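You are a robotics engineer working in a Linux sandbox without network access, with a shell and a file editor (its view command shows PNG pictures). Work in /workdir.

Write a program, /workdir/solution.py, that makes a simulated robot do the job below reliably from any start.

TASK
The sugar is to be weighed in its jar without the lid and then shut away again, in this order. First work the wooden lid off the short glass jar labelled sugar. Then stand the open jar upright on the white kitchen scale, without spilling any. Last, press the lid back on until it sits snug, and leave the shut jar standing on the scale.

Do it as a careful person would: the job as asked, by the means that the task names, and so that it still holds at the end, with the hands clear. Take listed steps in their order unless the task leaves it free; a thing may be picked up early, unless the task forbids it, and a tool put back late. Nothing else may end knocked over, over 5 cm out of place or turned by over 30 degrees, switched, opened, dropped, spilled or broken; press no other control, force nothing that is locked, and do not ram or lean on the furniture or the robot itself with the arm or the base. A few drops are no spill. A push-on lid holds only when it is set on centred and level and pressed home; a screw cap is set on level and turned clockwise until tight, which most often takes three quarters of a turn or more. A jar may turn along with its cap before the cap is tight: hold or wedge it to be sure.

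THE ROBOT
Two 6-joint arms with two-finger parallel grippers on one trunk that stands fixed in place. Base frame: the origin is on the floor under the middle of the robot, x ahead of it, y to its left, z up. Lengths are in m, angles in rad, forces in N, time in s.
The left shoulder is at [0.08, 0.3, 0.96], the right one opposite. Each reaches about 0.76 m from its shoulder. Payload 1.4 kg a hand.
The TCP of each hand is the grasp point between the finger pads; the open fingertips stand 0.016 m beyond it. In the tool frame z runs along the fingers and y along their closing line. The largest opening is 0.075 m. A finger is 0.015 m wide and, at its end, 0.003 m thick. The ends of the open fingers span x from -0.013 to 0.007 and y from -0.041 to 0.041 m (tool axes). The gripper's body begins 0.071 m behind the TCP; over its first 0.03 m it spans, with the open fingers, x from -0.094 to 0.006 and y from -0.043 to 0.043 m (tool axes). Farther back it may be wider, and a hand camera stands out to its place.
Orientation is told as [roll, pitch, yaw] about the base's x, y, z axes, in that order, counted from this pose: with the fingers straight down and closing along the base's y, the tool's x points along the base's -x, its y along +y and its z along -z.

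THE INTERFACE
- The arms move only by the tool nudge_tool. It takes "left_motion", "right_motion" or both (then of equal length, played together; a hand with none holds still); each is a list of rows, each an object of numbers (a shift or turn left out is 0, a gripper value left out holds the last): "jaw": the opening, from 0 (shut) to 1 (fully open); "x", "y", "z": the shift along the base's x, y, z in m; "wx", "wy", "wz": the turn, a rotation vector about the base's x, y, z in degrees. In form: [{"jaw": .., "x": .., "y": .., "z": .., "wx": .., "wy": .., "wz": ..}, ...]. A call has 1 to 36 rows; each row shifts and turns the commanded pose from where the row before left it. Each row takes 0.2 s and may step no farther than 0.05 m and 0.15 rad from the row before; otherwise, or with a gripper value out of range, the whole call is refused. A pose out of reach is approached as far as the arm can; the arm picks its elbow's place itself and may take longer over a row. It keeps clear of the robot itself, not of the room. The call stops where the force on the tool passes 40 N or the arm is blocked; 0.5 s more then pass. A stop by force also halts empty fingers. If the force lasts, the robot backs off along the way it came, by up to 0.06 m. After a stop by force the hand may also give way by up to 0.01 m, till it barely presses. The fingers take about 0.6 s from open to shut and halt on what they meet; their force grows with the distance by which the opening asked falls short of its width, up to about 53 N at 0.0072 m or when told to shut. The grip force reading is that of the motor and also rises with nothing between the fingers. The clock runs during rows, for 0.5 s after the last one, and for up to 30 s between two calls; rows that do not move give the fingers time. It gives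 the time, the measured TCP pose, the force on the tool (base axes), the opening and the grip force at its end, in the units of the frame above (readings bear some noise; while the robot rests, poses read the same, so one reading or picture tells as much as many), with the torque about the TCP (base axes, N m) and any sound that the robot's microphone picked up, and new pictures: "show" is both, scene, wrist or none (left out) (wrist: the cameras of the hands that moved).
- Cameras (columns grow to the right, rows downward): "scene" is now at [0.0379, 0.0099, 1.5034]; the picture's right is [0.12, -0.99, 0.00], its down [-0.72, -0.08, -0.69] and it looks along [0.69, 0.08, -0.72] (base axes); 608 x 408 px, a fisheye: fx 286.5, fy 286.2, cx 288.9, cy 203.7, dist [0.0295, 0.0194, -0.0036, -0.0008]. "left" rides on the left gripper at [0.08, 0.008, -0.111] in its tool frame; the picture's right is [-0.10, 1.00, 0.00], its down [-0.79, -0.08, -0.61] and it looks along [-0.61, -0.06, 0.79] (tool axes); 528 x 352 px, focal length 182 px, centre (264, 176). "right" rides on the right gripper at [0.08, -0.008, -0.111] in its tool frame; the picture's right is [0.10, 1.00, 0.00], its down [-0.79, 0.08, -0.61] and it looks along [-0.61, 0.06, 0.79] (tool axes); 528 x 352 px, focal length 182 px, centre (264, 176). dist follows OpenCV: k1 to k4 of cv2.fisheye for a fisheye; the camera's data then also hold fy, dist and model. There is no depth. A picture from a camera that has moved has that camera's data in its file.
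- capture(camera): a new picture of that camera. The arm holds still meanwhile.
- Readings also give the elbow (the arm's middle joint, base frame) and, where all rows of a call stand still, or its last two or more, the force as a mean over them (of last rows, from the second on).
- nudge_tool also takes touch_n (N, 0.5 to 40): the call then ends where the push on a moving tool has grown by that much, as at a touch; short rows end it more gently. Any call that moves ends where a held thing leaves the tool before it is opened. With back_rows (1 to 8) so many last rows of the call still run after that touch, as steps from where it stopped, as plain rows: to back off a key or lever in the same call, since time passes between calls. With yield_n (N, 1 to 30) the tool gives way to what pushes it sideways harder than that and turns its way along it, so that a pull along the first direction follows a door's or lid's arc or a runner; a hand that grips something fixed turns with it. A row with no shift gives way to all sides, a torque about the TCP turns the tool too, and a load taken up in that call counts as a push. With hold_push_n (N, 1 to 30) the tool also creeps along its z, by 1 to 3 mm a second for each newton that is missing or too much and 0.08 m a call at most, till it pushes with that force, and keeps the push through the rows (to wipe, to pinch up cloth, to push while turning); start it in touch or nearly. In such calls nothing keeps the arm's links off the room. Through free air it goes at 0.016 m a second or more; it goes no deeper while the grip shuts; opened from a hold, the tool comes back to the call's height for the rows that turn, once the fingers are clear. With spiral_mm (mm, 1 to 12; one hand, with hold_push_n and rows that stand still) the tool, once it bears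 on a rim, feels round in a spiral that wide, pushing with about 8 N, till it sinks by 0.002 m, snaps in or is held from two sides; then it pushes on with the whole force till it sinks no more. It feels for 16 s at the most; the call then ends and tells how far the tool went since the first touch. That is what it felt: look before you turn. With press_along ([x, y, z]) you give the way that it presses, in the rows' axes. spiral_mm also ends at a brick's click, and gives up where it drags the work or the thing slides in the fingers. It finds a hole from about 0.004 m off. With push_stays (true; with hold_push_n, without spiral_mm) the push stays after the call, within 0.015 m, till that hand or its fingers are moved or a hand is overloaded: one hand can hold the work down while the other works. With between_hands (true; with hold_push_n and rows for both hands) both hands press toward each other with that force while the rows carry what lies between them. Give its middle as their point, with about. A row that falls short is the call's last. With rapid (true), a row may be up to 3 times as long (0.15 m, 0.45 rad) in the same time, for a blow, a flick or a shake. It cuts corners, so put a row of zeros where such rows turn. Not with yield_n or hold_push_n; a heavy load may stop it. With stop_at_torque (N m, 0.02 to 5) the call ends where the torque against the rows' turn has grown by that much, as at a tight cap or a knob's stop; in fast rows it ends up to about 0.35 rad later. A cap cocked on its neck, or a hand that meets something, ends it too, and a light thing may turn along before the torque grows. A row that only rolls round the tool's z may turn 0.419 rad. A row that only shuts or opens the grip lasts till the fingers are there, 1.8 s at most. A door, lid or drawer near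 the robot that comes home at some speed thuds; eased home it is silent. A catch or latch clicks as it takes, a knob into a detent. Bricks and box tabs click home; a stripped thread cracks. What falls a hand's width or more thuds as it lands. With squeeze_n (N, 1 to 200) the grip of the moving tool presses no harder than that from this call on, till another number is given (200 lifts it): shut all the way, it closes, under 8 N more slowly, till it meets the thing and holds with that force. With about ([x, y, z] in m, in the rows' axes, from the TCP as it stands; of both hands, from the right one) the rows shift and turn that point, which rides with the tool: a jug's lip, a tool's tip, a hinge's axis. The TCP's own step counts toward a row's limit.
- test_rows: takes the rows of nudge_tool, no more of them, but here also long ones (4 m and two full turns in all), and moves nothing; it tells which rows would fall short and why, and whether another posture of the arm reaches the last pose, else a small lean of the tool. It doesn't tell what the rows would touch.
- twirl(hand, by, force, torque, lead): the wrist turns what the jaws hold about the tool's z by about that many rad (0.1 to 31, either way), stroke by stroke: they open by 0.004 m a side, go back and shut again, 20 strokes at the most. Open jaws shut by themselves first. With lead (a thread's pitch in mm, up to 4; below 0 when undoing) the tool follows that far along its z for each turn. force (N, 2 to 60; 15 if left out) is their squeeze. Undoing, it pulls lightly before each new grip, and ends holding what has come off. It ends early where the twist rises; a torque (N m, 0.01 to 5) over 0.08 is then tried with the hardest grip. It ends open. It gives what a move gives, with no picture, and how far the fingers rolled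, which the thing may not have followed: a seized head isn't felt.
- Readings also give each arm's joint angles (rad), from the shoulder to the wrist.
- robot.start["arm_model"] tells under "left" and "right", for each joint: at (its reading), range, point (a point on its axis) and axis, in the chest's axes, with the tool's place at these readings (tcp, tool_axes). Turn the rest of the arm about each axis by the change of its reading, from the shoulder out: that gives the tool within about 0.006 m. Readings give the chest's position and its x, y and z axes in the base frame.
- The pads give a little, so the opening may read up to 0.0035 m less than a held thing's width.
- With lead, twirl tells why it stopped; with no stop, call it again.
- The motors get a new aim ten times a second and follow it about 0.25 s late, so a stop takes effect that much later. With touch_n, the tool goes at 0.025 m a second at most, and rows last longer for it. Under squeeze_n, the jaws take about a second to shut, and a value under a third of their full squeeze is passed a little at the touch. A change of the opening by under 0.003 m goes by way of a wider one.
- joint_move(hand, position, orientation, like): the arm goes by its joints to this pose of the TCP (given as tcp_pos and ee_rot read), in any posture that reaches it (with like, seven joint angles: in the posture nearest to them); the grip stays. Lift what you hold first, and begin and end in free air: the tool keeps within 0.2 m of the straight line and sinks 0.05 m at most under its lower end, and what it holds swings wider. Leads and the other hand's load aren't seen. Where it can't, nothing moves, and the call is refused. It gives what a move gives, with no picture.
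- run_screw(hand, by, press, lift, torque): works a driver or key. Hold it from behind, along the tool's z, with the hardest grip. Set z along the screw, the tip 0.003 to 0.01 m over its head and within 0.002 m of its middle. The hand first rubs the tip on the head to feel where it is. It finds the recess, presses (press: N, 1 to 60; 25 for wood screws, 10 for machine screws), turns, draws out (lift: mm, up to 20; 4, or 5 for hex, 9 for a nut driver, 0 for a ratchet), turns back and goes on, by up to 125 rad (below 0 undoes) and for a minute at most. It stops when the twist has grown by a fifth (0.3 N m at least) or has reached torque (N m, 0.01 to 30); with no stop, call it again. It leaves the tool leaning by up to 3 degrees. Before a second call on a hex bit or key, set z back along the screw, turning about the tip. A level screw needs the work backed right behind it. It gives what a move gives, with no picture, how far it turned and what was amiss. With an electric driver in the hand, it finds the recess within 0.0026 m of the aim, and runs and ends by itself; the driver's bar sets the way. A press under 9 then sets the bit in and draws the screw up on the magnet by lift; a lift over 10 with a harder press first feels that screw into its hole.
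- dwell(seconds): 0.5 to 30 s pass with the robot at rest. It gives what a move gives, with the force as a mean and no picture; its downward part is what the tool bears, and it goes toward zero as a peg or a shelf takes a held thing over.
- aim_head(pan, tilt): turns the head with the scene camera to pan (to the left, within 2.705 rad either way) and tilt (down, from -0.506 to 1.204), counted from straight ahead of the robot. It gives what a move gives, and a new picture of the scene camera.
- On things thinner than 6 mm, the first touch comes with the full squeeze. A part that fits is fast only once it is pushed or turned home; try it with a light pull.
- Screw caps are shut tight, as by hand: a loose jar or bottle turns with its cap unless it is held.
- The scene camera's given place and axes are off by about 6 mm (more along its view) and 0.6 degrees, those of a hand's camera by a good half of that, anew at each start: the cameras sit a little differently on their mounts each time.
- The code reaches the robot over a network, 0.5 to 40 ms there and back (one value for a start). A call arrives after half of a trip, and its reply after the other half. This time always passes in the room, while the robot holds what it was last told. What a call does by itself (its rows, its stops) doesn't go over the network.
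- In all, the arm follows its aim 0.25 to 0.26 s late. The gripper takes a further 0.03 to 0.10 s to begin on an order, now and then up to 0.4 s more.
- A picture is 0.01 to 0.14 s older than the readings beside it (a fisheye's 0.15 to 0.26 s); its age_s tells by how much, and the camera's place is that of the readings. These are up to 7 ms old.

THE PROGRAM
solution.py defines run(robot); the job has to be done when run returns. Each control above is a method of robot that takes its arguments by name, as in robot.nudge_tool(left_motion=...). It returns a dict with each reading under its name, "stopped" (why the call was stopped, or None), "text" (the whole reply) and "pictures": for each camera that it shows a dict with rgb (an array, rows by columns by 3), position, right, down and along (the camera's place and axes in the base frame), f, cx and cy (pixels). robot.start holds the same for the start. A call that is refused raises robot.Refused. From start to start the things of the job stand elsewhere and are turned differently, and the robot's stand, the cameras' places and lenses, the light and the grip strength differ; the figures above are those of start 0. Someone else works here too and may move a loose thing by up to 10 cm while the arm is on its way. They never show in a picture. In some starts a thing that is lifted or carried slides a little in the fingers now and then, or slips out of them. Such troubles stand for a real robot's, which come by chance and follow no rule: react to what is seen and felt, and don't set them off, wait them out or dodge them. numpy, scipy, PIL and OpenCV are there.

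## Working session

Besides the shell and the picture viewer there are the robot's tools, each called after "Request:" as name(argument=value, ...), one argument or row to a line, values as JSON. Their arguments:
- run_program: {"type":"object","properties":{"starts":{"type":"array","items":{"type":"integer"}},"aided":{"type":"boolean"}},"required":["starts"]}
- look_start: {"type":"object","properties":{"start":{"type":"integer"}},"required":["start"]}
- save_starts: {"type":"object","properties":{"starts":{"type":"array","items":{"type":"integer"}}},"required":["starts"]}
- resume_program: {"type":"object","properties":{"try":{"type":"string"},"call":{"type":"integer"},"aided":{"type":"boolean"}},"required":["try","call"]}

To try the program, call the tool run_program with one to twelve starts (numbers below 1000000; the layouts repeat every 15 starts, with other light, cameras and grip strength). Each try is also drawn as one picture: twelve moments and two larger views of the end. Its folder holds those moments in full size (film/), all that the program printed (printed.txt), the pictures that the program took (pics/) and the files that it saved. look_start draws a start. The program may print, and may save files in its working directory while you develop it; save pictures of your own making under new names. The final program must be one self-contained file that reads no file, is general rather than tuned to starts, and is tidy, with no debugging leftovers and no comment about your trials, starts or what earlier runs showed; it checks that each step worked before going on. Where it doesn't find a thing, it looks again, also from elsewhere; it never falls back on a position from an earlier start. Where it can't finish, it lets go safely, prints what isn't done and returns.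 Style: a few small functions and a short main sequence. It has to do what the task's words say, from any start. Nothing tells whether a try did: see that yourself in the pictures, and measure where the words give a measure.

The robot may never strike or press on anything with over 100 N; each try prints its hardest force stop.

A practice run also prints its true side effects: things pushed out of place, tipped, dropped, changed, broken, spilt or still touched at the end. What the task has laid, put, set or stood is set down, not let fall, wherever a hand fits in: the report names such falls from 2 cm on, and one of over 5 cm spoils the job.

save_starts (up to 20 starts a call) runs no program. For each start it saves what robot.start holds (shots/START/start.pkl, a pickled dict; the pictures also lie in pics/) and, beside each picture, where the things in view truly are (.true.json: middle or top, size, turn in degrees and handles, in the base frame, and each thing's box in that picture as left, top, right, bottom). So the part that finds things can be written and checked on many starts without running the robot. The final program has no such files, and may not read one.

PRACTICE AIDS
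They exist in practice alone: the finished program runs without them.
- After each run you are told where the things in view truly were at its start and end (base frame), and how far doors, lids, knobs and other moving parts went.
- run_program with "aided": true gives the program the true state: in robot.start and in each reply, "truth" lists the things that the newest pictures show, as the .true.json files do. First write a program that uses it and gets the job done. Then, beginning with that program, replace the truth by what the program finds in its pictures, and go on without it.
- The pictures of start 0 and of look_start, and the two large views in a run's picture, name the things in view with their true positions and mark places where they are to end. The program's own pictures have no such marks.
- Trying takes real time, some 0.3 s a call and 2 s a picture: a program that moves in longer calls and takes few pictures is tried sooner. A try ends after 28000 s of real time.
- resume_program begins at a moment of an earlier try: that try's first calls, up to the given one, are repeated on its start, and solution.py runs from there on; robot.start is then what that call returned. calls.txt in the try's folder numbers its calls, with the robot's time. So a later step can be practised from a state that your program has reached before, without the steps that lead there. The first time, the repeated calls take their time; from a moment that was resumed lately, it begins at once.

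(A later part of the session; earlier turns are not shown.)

View /workdir/view/jars.png

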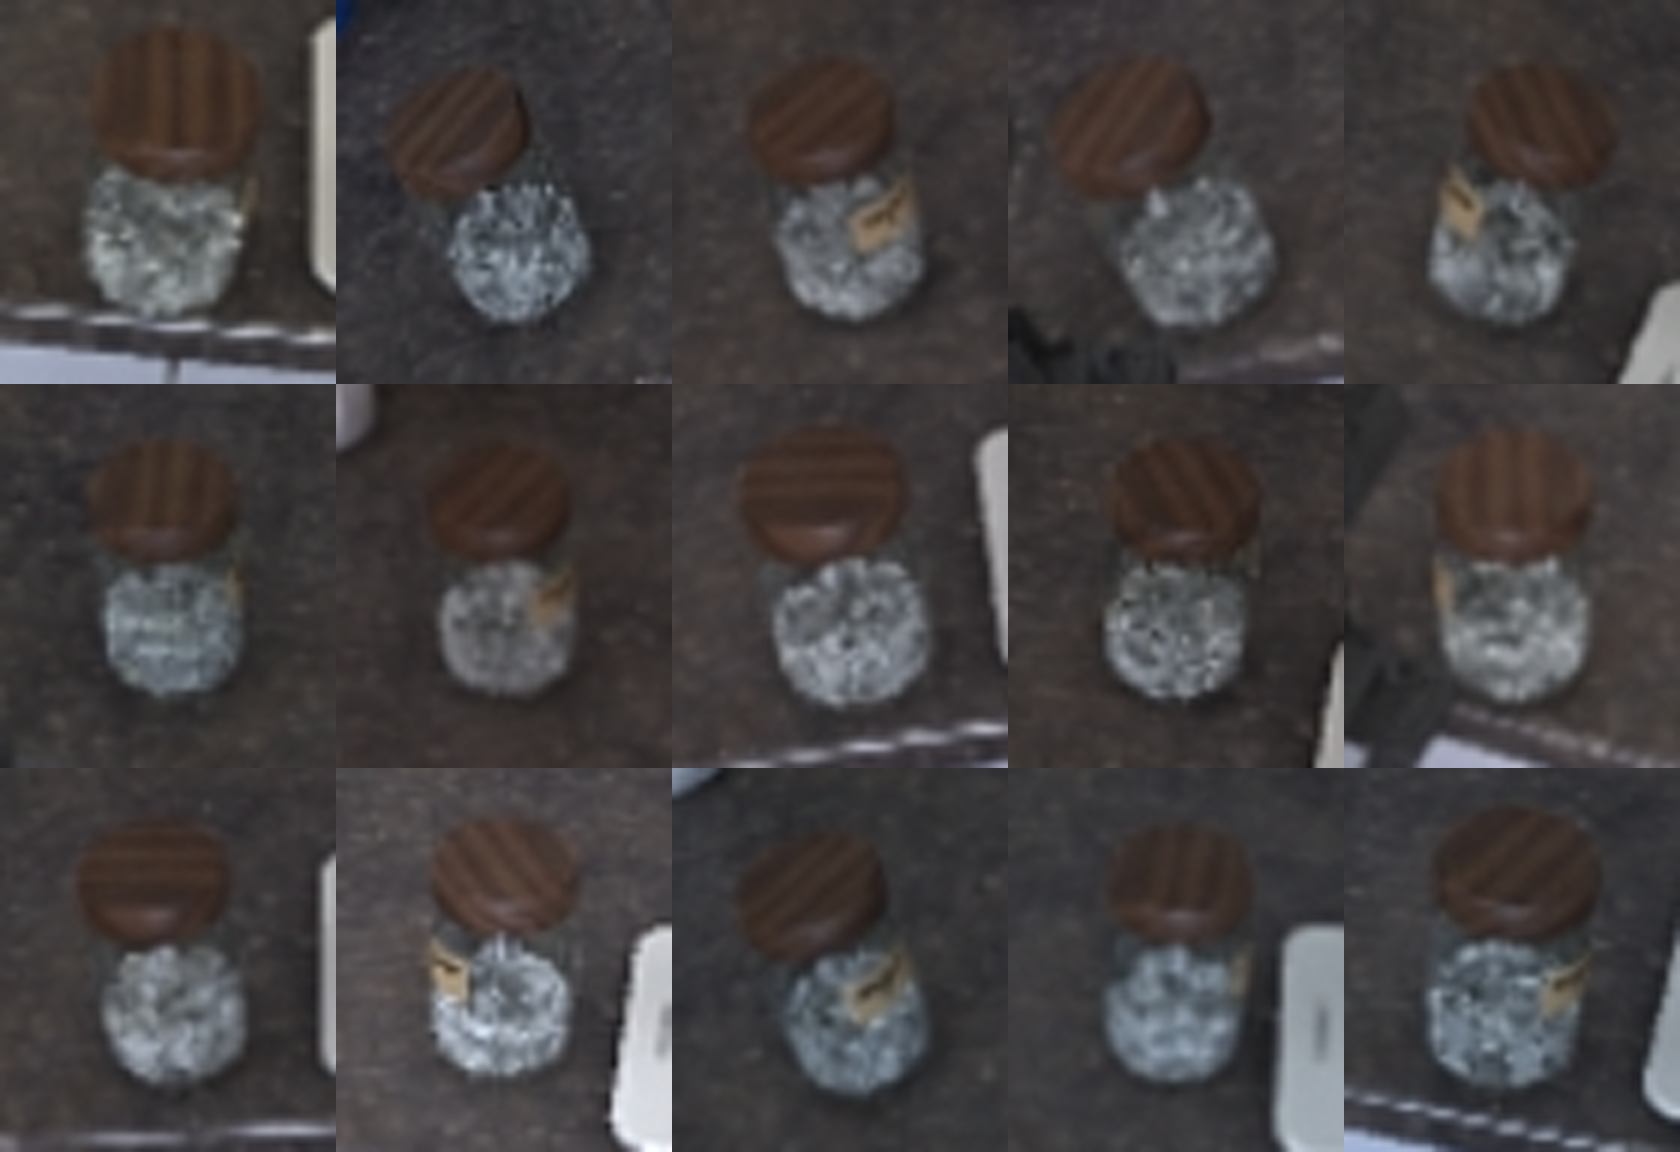

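View /workdir/view/hands.png

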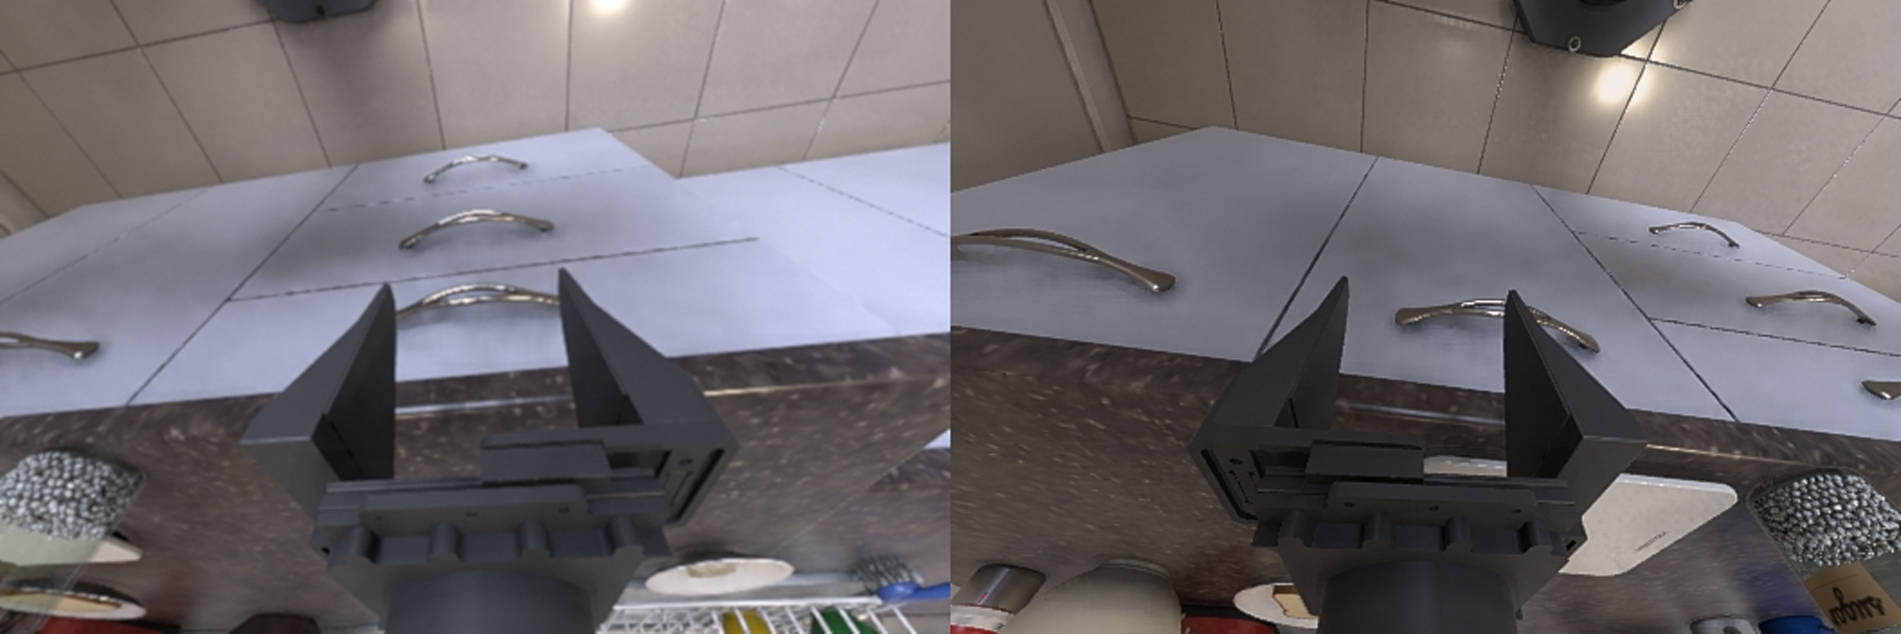

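```bash
mkdir -p /workdir/dev && cd /workdir/dev && cat > kin.py <<'E'
import numpy as np, pickle
from scipy.spatial.transform import Rotation as Rot
from scipy.optimize import least_squares
S=pickle.load(open('/workdir/shots/0/start.pkl','rb'))
M=S['arm_model']
J=[0,1,3,4,5,6]
def fk(h,q,full=False):
    m=M[h]; R=np.eye(3); t=np.zeros(3); pts=[]
    for k,j in enumerate(J):
        a=np.array(m['axis'][j]);a/=np.linalg.norm(a); p=np.array(m['point'][j])
        pts.append(R@p+t+[0,0,.96])
        Q=Rot.from_rotvec(a*(q[k]-m['at'][j])).as_matrix()
        t=t+R@(p-Q@p); R=R@Q
    P=R@np.array(m['tcp'])+t+[0,0,.96]; A=R@np.array(m['tool_axes']).T
    return (P,A,pts) if full else (P,A)
R0=np.diag([-1.,1,-1])
def ori(az,th,roll=0):
    return Rot.from_euler('ZY',[az,-th],degrees=True).as_matrix()@R0@Rot.from_euler('z',roll,degrees=True).as_matrix()
def ik(h,P,A,q0=None):
    m=M[h]; lo=np.array([m['range'][j][0] for j in J]); hi=np.array([m['range'][j][1] for j in J])
    if q0 is None: q0=np.array([m['at'][j] for j in J])
    def r(q):
        p,a=fk(h,q); return np.r_[(p-P)*5,Rot.from_matrix(a@A.T).as_rotvec()]
    s=least_squares(r,np.clip(q0,lo+1e-3,hi-1e-3),bounds=(lo,hi))
    return s.x,np.linalg.norm(s.fun),np.min(np.minimum(s.x-lo,hi-s.x))
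if __name__=='__main__':
    np.set_printoptions(precision=2,suppress=True)
    for name,h,P in [('R mid jar','right',(0.55,0.03,0.93)),('L mid lid','left',(0.55,0.03,0.99)),('R far pan jar','right',(0.68,-0.062,0.96)),('R far pan lid','right',(0.68,-0.062,1.02)),('L far pan lid','left',(0.68,-0.112,1.02)),('L far pan jar','left',(0.68,-0.112,0.96))]:
        print(name,P)
        s=1 if h=='right' else -1
        for roll in (0,180):
          for th in (30,45,60,75,90):
            row=''
            for az in range(-15,136,15):
                A=ori(s*az,th,roll)
                best=min((ik(h,np.array(P),A,q0) for q0 in ([None] if roll==0 else [np.array([.3,1.,1,0.5,.5,1.5]),np.array([.3,1.,1,0.5,2.5,-1.5]),np.array([.3,1.,1,0.5,.5,-1.5]),np.array([.3,1.,1,0.5,2.5,1.5])])),key=lambda z:z[1])
                row+=f'{az:4d}:'+(f'{best[2]:.2f}' if best[1]<2e-3 else ' -- ')
            if '.' in row: print('  roll',roll,'th',th,row)
E
time python3 kin.py
```

```text
R mid jar (0.55, 0.03, 0.93)
  roll 0 th 45  -15:0.32   0:0.83  15:1.00  30:1.07  45:1.05  60:0.94  75:0.69  90: --  105: --  120: --  135: -- 
  roll 0 th 60  -15:0.70   0:0.92  15:1.18  30:1.46  45:1.33  60:1.05  75:0.81  90:0.61 105: --  120: --  135: -- 
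  roll 0 th 75  -15:0.52   0:0.80  15:1.00  30:0.94  45:0.96  60:0.96  75:0.66  90:0.40 105: --  120: --  135: -- 
  roll 0 th 90  -15:0.43   0:0.54  15:0.47  30:0.44  45:0.45  60:0.49  75:0.58  90:0.29 105:0.01 120: --  135: -- 
  roll 180 th 45  -15: --    0: --   15: --   30: --   45: --   60: --   75: --   90:0.01 105: --  120: --  135: -- 
L mid lid (0.55, 0.03, 0.99)
  roll 0 th 45  -15:0.50   0:0.77  15:0.90  30:0.94  45:0.89  60:0.74  75:0.44  90: --  105: --  120: --  135: -- 
  roll 0 th 60  -15:0.76   0:1.00  15:1.27  30:1.45  45:1.23  60:0.96  75:0.73  90:0.41 105: --  120: --  135: -- 
  roll 0 th 75  -15:0.60   0:0.89  15:1.12  30:1.10  45:1.13  60:0.84  75:0.55  90:0.32 105: --  120: --  135: -- 
  roll 0 th 90  -15:0.51   0:0.63  15:0.59  30:0.58  45:0.59  60:0.64  75:0.47  90:0.17 105: --  120: --  135: -- 
  roll 180 th 45  -15: --    0: --   15: --   30: --   45: --   60: --   75: --   90:0.15 105: --  120: --  135: -- 
  roll 180 th 60  -15: --    0: --   15: --   30: --   45: --   60: --   75: --   90:0.09 105: --  120: --  135: -- 
R far pan jar (0.68, -0.062, 0.96)
  roll 0 th 60  -15: --    0:0.76  15:0.90  30:0.88  45:0.71  60: --   75: --   90: --  105: --  120: --  135: -- 
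  roll 0 th 75  -15:0.78   0:1.08  15:1.23  30:1.23  45:1.02  60:0.72  75: --   90: --  105: --  120: --  135: -- 
  roll 0 th 90  -15:0.73   0:0.77  15:0.72  30:0.73  45:0.78  60:0.66  75:0.36  90: --  105: --  120: --  135: -- 
R far pan lid (0.68, -0.062, 1.02)
  roll 0 th 60  -15: --    0: --   15:0.56  30:0.53  45: --   60: --   75: --   90: --  105: --  120: --  135: -- 
  roll 0 th 75  -15:0.78   0:1.08  15:1.19  30:1.18  45:1.02  60:0.72  75: --   90: --  105: --  120: --  135: -- 
  roll 0 th 90  -15:0.73   0:0.94  15:0.90  30:0.91  45:0.95  60:0.66  75:0.36  90: --  105: --  120: --  135: -- 
L far pan lid (0.68, -0.112, 1.02)
  roll 0 th 90  -15: --    0: --   15:0.61  30:0.77  45:0.72  60:0.21  75: --   90: --  105: --  120: --  135: -- 
L far pan jar (0.68, -0.112, 0.96)
  roll 0 th 75  -15: --    0: --   15: --   30:0.36  45: --   60: --   75: --   90: --  105: --  120: --  135: -- 
  roll 0 th 90  -15: --    0: --   15:0.75  30:0.89  45:0.84  60:0.57  75: --   90: --  105: --  120: --  135: -- 
real	1m29.690s
user	1m28.707s
sys	0m0.426s
```

```bash
cd /workdir/dev && cat > base0.py <<'E'
import numpy as np, cv2, pickle, time
from scipy.spatial.transform import Rotation as Rot
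np.set_printoptions(precision=4,suppress=True,linewidth=200)
R0=np.diag([-1.,1,-1])
def ori(az,th,roll=0):
    return Rot.from_euler('ZY',[az,-th],degrees=True).as_matrix()@R0@Rot.from_euler('z',roll,degrees=True).as_matrix()
class W: pass
def pose(h,r=None):
    r=r or W.last
    return np.array(r[h+'_tcp_pos']), Rot.from_euler('xyz',r[h+'_ee_rot']).as_matrix()@R0
def rows(dp,dw,step=0.035,turn=0.12,**kw):
    n=int(max(1,np.ceil(np.linalg.norm(dp)/step),np.ceil(np.linalg.norm(dw)/turn)))
    dw=np.degrees(dw)
    return [dict(x=dp[0]/n,y=dp[1]/n,z=dp[2]/n,wx=dw[0]/n,wy=dw[1]/n,wz=dw[2]/n,**kw) for _ in range(n)]
def nudge(**kw):
    r=W.robot.nudge_tool(**kw); W.last=r; W.log.append(r)
    if r['stopped']: print('STOPPED',r['stopped'])
    return r
def goto(h,P,A,show='none',**kw):
    p,a=pose(h)
    r=nudge(**{h+'_motion':rows(np.array(P)-p,Rot.from_matrix(A@a.T).as_rotvec())},show=show,**kw)
    p,a=pose(h)
    print(h,'t',r['time'],'err mm',(p-P)*1000,'deg',np.degrees(Rot.from_matrix(a@A.T).as_rotvec()),'F',r[h+'_contact_force'])
    return r
def cap(c):
    r=W.robot.capture(camera=c); W.log.append(r); return r
def begin(robot):
    W.robot=robot; W.last=robot.start; W.log=[robot.start]
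def truth(name,r=None):
    r=r or W.robot.start
    t=r['truth']
    return [o for o in t if o['name']==name][0]
E
cat > e1.py <<'E'
def run(robot):
    begin(robot)
    print([m for m in dir(robot) if not m.startswith('_')])
    print(type(robot.start['truth']), str(robot.start['truth'])[:300])
    goto('left',(0.36,0.30,1.05),ori(0,10))
    goto('right',(0.36,-0.30,1.05),ori(0,10))
    goto('left',(0.45,0.10,1.03),ori(-60,80),show='both')
    r=goto('left',(0.47,0.07,1.0),ori(-60,90),show='wrist')
    print(r['text'])
    r=nudge(left_motion=[{}],show='none'); print(pose('left')[0])
    r=nudge(left_motion=[{}],show='none'); print(pose('left')[0])
    goto('right',(0.46,-0.09,0.97),ori(60,60),show='both')
    r=cap('left'); print(r.keys(), r['text'])
    goto('right',(0.47,-0.09,1.12),ori(40,45),show='wrist')
    goto('right',(0.40,-0.1,1.12),ori(60,50),show='wrist')
    r=robot.aim_head(pan=0.0,tilt=0.85)
    pickle.dump(W.log,open('log.pkl','wb'))
E
cat base0.py e1.py > ../solution.py
```

```text
(no output)
```

Request:
run_program(
  starts=[7],
  aided=true,
)

```text
start 7: the program ran to its end; ended at 16 s after 11 calls; force stops 0; side effects: none; picture: runs/002_start7/film.png
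truly, at the start (base frame, m): sugar jar middle [0.581, 0.047, 0.934], turned 81.0 degrees; kitchen scale pan top [0.63, -0.112, 0.898], turned 0.0 degrees; kitchen scale middle [0.63, -0.13, 0.889], turned 0.0 degrees; sugar jar lid middle [0.581, 0.047, 0.987], turned 81.0 degrees; cutlery drawer middle [0.748, 0.335, 0.743], slid to 0.0 (shut 0.0, open 0.4)
truly, at the end (base frame, m): sugar jar middle [0.581, 0.047, 0.934], turned 81.0 degrees; kitchen scale pan top [0.63, -0.112, 0.898], turned 0.0 degrees; sugar jar lid middle [0.581, 0.047, 0.987], turned 81.0 degrees; kitchen scale middle [0.63, -0.13, 0.889], turned 0.0 degrees
truly, parts that move: cutlery drawer slides from 0 (shut) to 400 (open) mm: 0 at the start, 0 to 0 on the way, 0 at the end
['Refused', 'start']
<class 'list'> [{'name': 'sugar jar', 'centre': [0.581, 0.047, 0.934], 'size': [0.072, 0.072, 0.108], 'yaw': 81.0, 'tilt': 0, 'foot_top_z': [0.88, 0.988]}, {'name': 'kitchen scale pan', 'top': [0.63, -0.112, 0.898], 'size': [0.146, 0.14], 'yaw': 0.0}, {'name': 'kitchen scale', 'centre': [0.63, -0.13, 0.889], 'size
left t 1.6 err mm [-0.4 -0.7 -6. ] deg [-0.1122  0.7755 -0.1337] F [-1.6, -0.4, -3.9]
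right t 3.1 err mm [ 0.1 -1.5 -2.9] deg [-0.113  0.89  -0.019] F [-1.1, -0.8, -3.5]
left t 6.6 err mm [1.7 3.7 9.4] deg [-0.4965 -0.9733  0.762 ] F [-0.6, 0.8, 2.0]
left t 7.5 err mm [ 0.7 -0.1  2.4] deg [-0.0897 -0.7277 -0.5722] F [0.0, 0.9, 3.2]
time: 7.5
left_tcp_pos: [0.4707, 0.0699, 1.0024]
left_ee_rot: [2.212, -1.558, 3.014]
left_contact_force: [0.0, 0.9, 3.2]
left_ft_torque: [0.07, 0.06, 0.04]
left_finger_gap: 0.0753
left_grip_force: 0.0
left_joint angles: [0.253, 0.234, 0.0, 2.328, -1.004, 0.766, -0.002]
left_elbow: [0.1386, 0.2789, 1.217]
right_tcp_pos: [0.3602, -0.3013, 1.0474]
right_ee_rot: [-0.002, -0.161, 0.0]
right_contact_force: [-0.2, -0.6, -1.5]
right_ft_torque: [0.0, -0.03, 0.03]
right_finger_gap: 0.0749
right_grip_force: 0.0
right_joint angles: [-0.003, 0.164, 0.0, 1.361, 1.456, 1.573, -0.002]
right_elbow: [0.1242, -0.3021, 1.2216]
left joints allow a turn about the tool's z of: [1.92, -1.92]
chest position: [0.0001, -0.0001, 0.96]
chest axes: [[1.0, 0.0, 0.0], [0.0, 1.0, 0.0], [0.0, 0.0, 1.0]]
head pan, tilt: [-0.157, 1.147]
[0.4709 0.0699 1.0015]
[0.471  0.0697 1.0007]
right t 12.0 err mm [ 2.2 -0.2  8.2] deg [ 0.8783 -0.8631 -0.4458] F [0.1, 1.1, 3.1]
dict_keys(['stopped', 'text', 'taken', 'truth', 'pictures']) taken
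right t 13.6 err mm [-2.8  2.4 -5.9] deg [0.2138 0.0605 0.5963] F [-6.7, -3.0, -5.7]
right t 14.7 err mm [ 2.   1.2 -0.9] deg [-0.4486  0.7812 -0.4617] F [4.0, 1.5, 4.1]
```

```bash
cd /workdir; ls runs/002_start7 runs/002_start7/*/; cat runs/002_start7/calls.txt | cut -c1-200
```

```text
runs/002_start7:
calls.txt
film
film.png
log.pkl
pics
printed.txt
solution.py

runs/002_start7/film/:
00_0s.png
01_0s.png
02_7s.png
03_7s.png
04_7s.png
05_12s.png
06_12s.png
07_16s.png
08_16s.png
09_16s.png
10_16s.png
11_16s.png

runs/002_start7/pics/:
000_left.json
000_left.png
000_right.json
000_right.png
000_scene.json
000_scene.png
003_left.json
003_left.png
003_scene.json
003_scene.png
004_left.json
004_left.png
007_right.json
007_right.png
007_scene.json
007_scene.png
008_left.json
008_left.png
009_right.json
009_right.png
010_right.json
010_right.png
011_scene.json
011_scene.png
1 1.6 s nudge_tool
2 3.1 s nudge_tool
3 6.6 s nudge_tool
4 7.5 s nudge_tool
5 8.3 s nudge_tool
6 9.0 s nudge_tool
7 12.0 s nudge_tool
8 12.0 s capture
9 13.6 s nudge_tool
10 14.7 s nudge_tool
11 16.0 s aim_head
```

View /workdir/runs/002_start7/film.png

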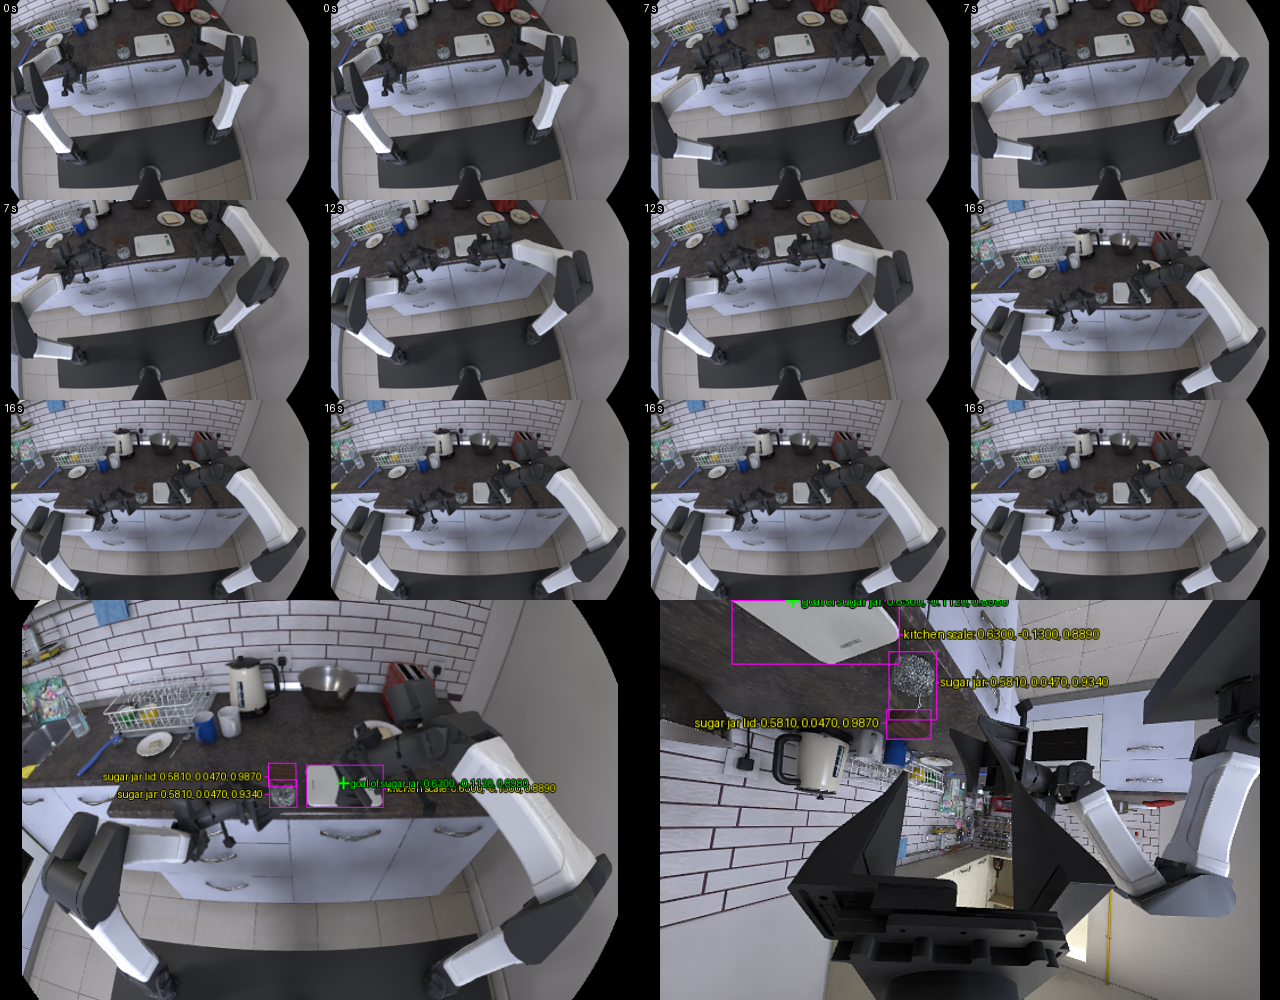

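```bash
cd /workdir; cat > dev/sheet.py <<'E'
import sys,cv2,numpy as np,os
def sheet(paths,out,cols=2,scale=1.5,flip=True,crop=None):
    t=[]
    for p in paths:
        im=cv2.imread(p)
        if flip and 'scene' not in p and 'film' not in p: im=im[::-1,::-1]
        if crop: im=im[crop[1]:crop[3],crop[0]:crop[2]]
        im=cv2.resize(im,None,fx=scale,fy=scale,interpolation=cv2.INTER_CUBIC)
        cv2.putText(im,'/'.join(p.split('/')[-3:]).replace('/pics','').replace('.png',''),(4,14),0,0.45,(0,255,255),1)
        t.append(im)
    H=max(i.shape[0] for i in t);Wd=max(i.shape[1] for i in t)
    t=[cv2.copyMakeBorder(i,0,H-i.shape[0],0,Wd-i.shape[1],0) for i in t]
    while len(t)%cols: t.append(np.zeros_like(t[0]))
    cv2.imwrite(out,np.vstack([np.hstack(t[i:i+cols]) for i in range(0,len(t),cols)]))
if __name__=='__main__':
    import argparse
    a=argparse.ArgumentParser();a.add_argument('p',nargs='+');a.add_argument('-c',type=int,default=2);a.add_argument('-s',type=float,default=1.5);a.add_argument('-o',default='/workdir/view/s.png');a.add_argument('--crop')
    a=a.parse_args(); sheet(a.p,a.o,a.c,a.s,crop=[int(x) for x in a.crop.split(',')] if a.crop else None)
E
P=runs/002_start7/pics; python3 dev/sheet.py $P/003_left.png $P/008_left.png $P/007_right.png $P/009_right.png -s 1.7
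```

```text
(no output)
```

View /workdir/view/s.png

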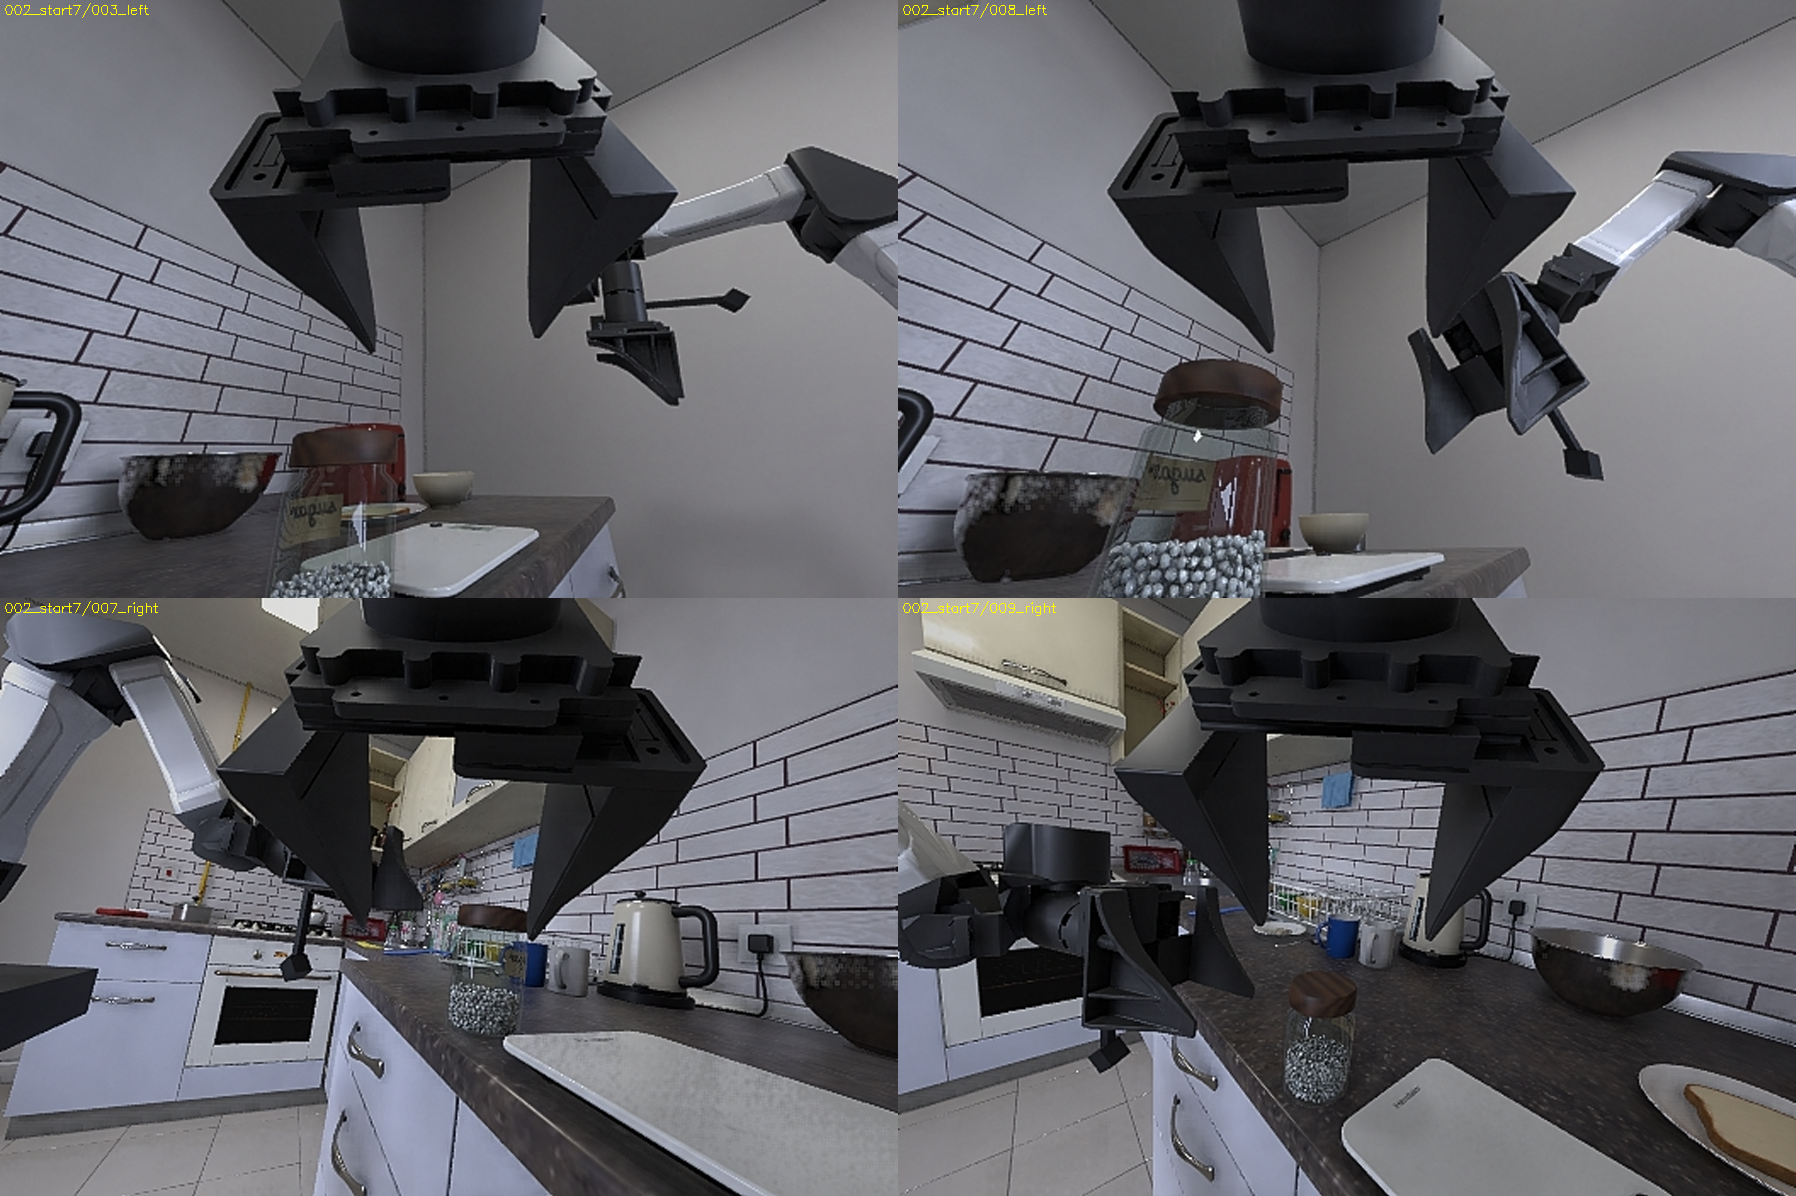

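```bash
cd /workdir/dev && cat > e2.py <<'E'
def run(robot):
    begin(robot)
    J=np.array(truth('sugar jar')['centre']); J[2]=0
    def at(az,back,z): 
        a=np.radians(az); return J+[-back*np.cos(a),-back*np.sin(a),z]
    nudge(left_motion=rows(np.array([-.03,0,.17]),np.array([0,-.2,0])),right_motion=rows(np.array([-.03,0,.17]),np.array([0,-.2,0])),show='none')
    goto('left',at(-50,.15,1.06),ori(-50,85))
    goto('left',at(-50,.06,1.03),ori(-50,90),show='wrist')
    goto('left',at(-50,-0.0,1.04),ori(-50,90),show='wrist')
    goto('left',at(-50,-0.0,1.06),ori(-50,90),show='wrist')
    goto('left',at(-50,0.01,1.04),ori(-50,70),show='wrist')
    goto('right',at(50,.16,1.06),ori(50,60))
    goto('right',at(50,.16,1.02),ori(50,60),show='wrist')
    goto('left',at(-50,0.1,1.1),ori(-50,90),show='wrist')
    goto('right',at(50,.08,0.98),ori(50,65),show='wrist')
    cap('left')
    r=robot.aim_head(pan=0.0,tilt=0.85)
    pickle.dump(W.log,open('log.pkl','wb'))
E
cat base0.py e2.py > ../solution.py
```

```text
(no output)
```

Request:
run_program(
  starts=[7],
  aided=true,
)

```text
start 7: the program ran to its end; ended at 16 s after 12 calls; force stops 0; side effects: none; picture: runs/003_start7/film.png
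truly, at the start (base frame, m): sugar jar middle [0.581, 0.047, 0.934], turned 81.0 degrees; kitchen scale pan top [0.63, -0.112, 0.898], turned 0.0 degrees; kitchen scale middle [0.63, -0.13, 0.889], turned 0.0 degrees; sugar jar lid middle [0.581, 0.047, 0.987], turned 81.0 degrees; cutlery drawer middle [0.748, 0.335, 0.743], slid to 0.0 (shut 0.0, open 0.4)
truly, at the end (base frame, m): sugar jar middle [0.581, 0.047, 0.934], turned 81.0 degrees; kitchen scale pan top [0.63, -0.112, 0.898], turned 0.0 degrees; sugar jar lid middle [0.581, 0.047, 0.987], turned 81.0 degrees; kitchen scale middle [0.63, -0.13, 0.889], turned 0.0 degrees
truly, parts that move: cutlery drawer slides from 0 (shut) to 400 (open) mm: 0 at the start, 0 to 0 on the way, 0 at the end
left t 4.9 err mm [ 0.3181  1.9933 10.2   ] deg [-0.604  -1.1525  0.2458] F [1.5, 0.7, 0.9]
left t 6.0 err mm [-3.7327 -0.3627 -3.8   ] deg [ 0.226   0.5138 -0.5349] F [-6.1, 1.5, 0.5]
left t 7.0 err mm [-0.9  0.7  5.3] deg [-0.275  -0.7411  0.0848] F [-4.2, 1.7, 0.7]
left t 7.8 err mm [  1.9  -0.5 -13.4] deg [0.2925 1.273  0.0954] F [-3.5, 0.5, -3.4]
left t 8.9 err mm [ 1.2279 -0.2604  5.8   ] deg [-0.4755 -0.3488 -0.0698] F [-5.7, 2.2, -3.2]
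right t 11.6 err mm [-0.254  -1.4329  8.3   ] deg [ 0.7769 -0.661  -0.7829] F [3.4, 1.2, 3.4]
right t 12.6 err mm [-0.654   0.8671  2.2   ] deg [-0.1024 -0.2863  0.4395] F [-0.9, -0.8, 1.4]
left t 13.9 err mm [ 4.2788 -1.5044 -1.4   ] deg [0.3804 0.3306 0.611 ] F [6.5, -1.2, 0.9]
right t 15.1 err mm [-1.977  -1.7164 -5.1   ] deg [-0.3028  0.5724  0.7091] F [-7.6, -3.8, 0.5]
```

```bash
cd /workdir; P=runs/003_start7/pics; ls $P | grep png; python3 dev/sheet.py $P/003_left.png $P/004_left.png $P/008_right.png $P/010_right.png -s 1.7
```

```text
000_left.png
000_right.png
000_scene.png
003_left.png
005_left.png
006_left.png
007_left.png
010_right.png
011_left.png
012_right.png
013_left.png
014_scene.png[ WARN:0@0.066] global loadsave.cpp:275 findDecoder imread_('runs/003_start7/pics/004_left.png'): can't open/read file: check file path/integrity
Traceback (most recent call last):
  File "/workdir/dev/sheet.py", line 18, in <module>
    a=a.parse_args(); sheet(a.p,a.o,a.c,a.s,crop=[int(x) for x in a.crop.split(',')] if a.crop else None)
                      ~~~~~^^^^^^^^^^^^^^^^^^^^^^^^^^^^^^^^^^^^^^^^^^^^^^^^^^^^^^^^^^^^^^^^^^^^^^^^^^^^^^
  File "/workdir/dev/sheet.py", line 6, in sheet
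    if flip and 'scene' not in p and 'film' not in p: im=im[::-1,::-1]
                                                         ~~^^^^^^^^^^^
TypeError: 'NoneType' object is not subscriptable
```

View /workdir/view/s.png

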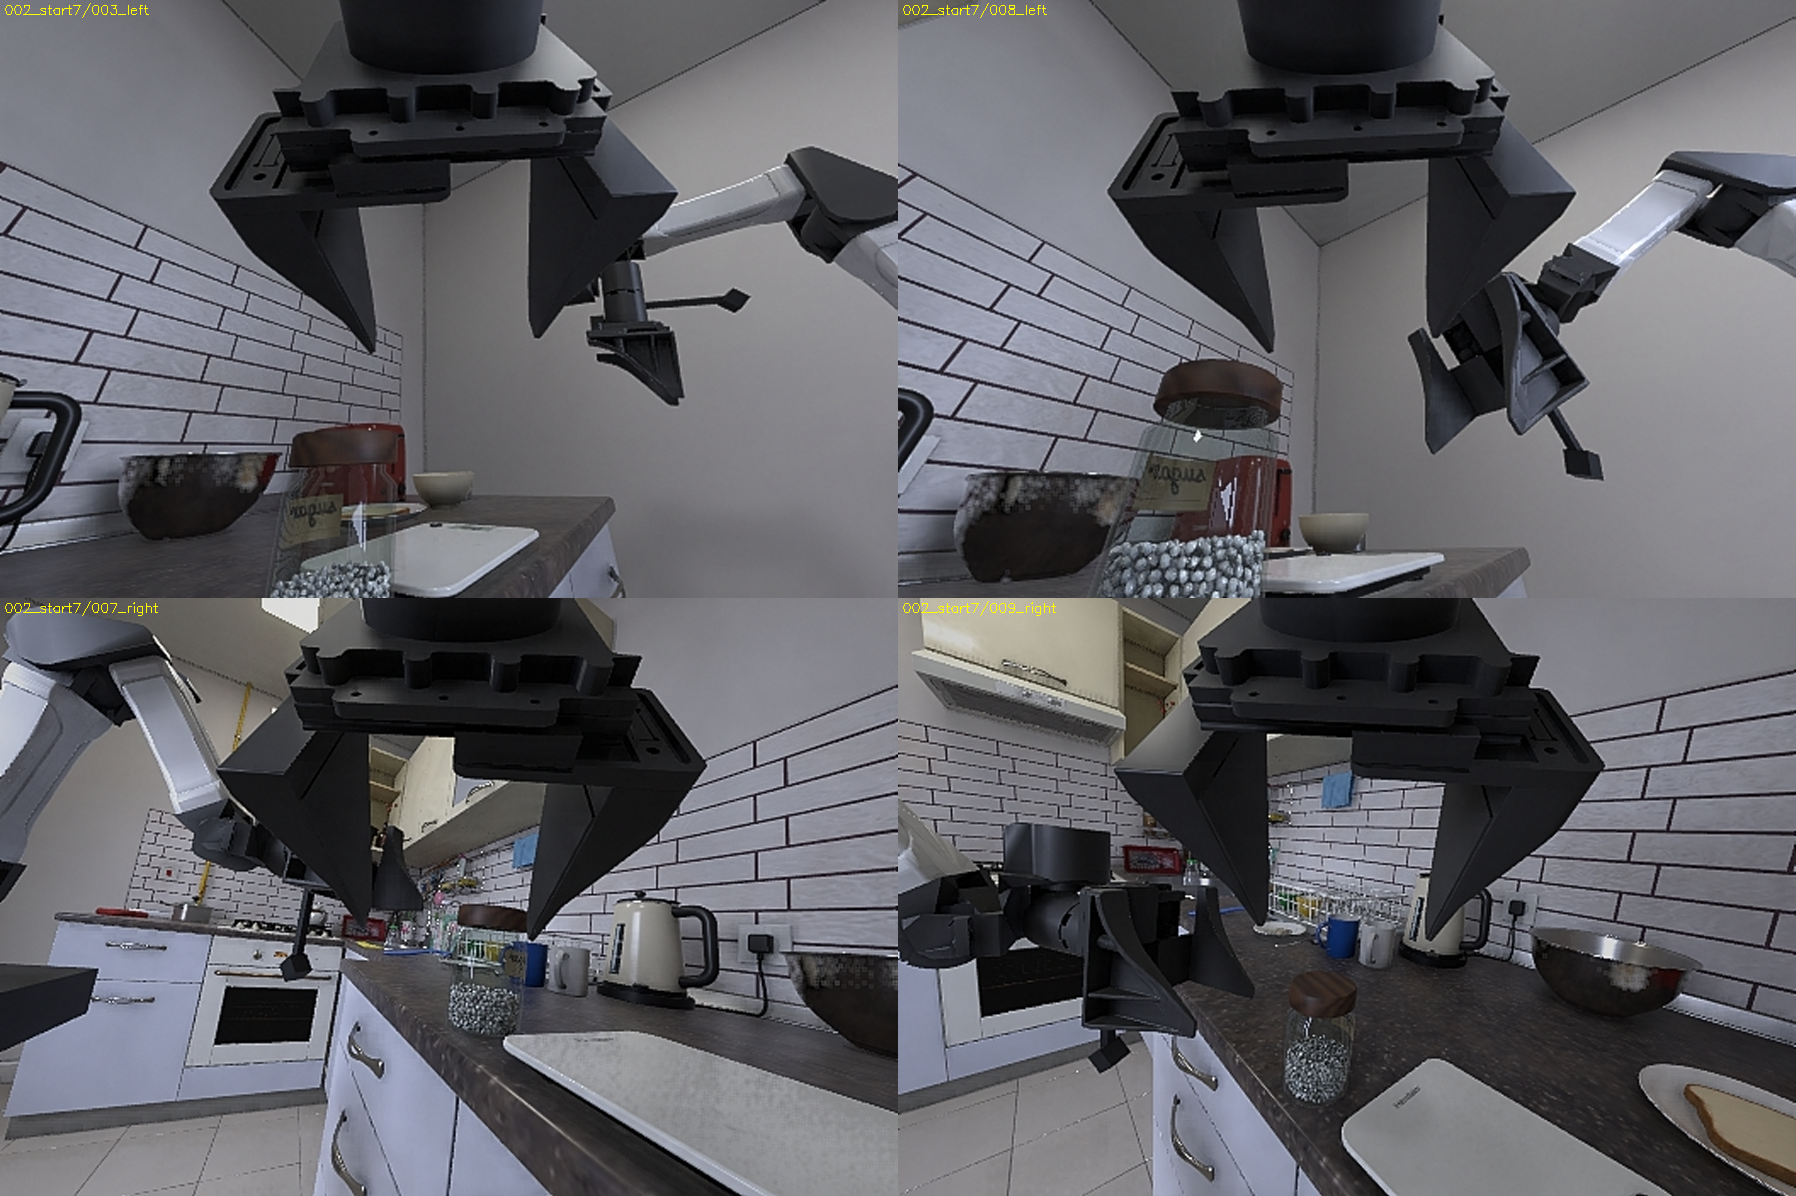

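```bash
cd /workdir; P=runs/003_start7/pics; python3 dev/sheet.py $P/003_left.png $P/005_left.png $P/010_right.png $P/012_right.png -s 1.7
```

```text
(no output)
```

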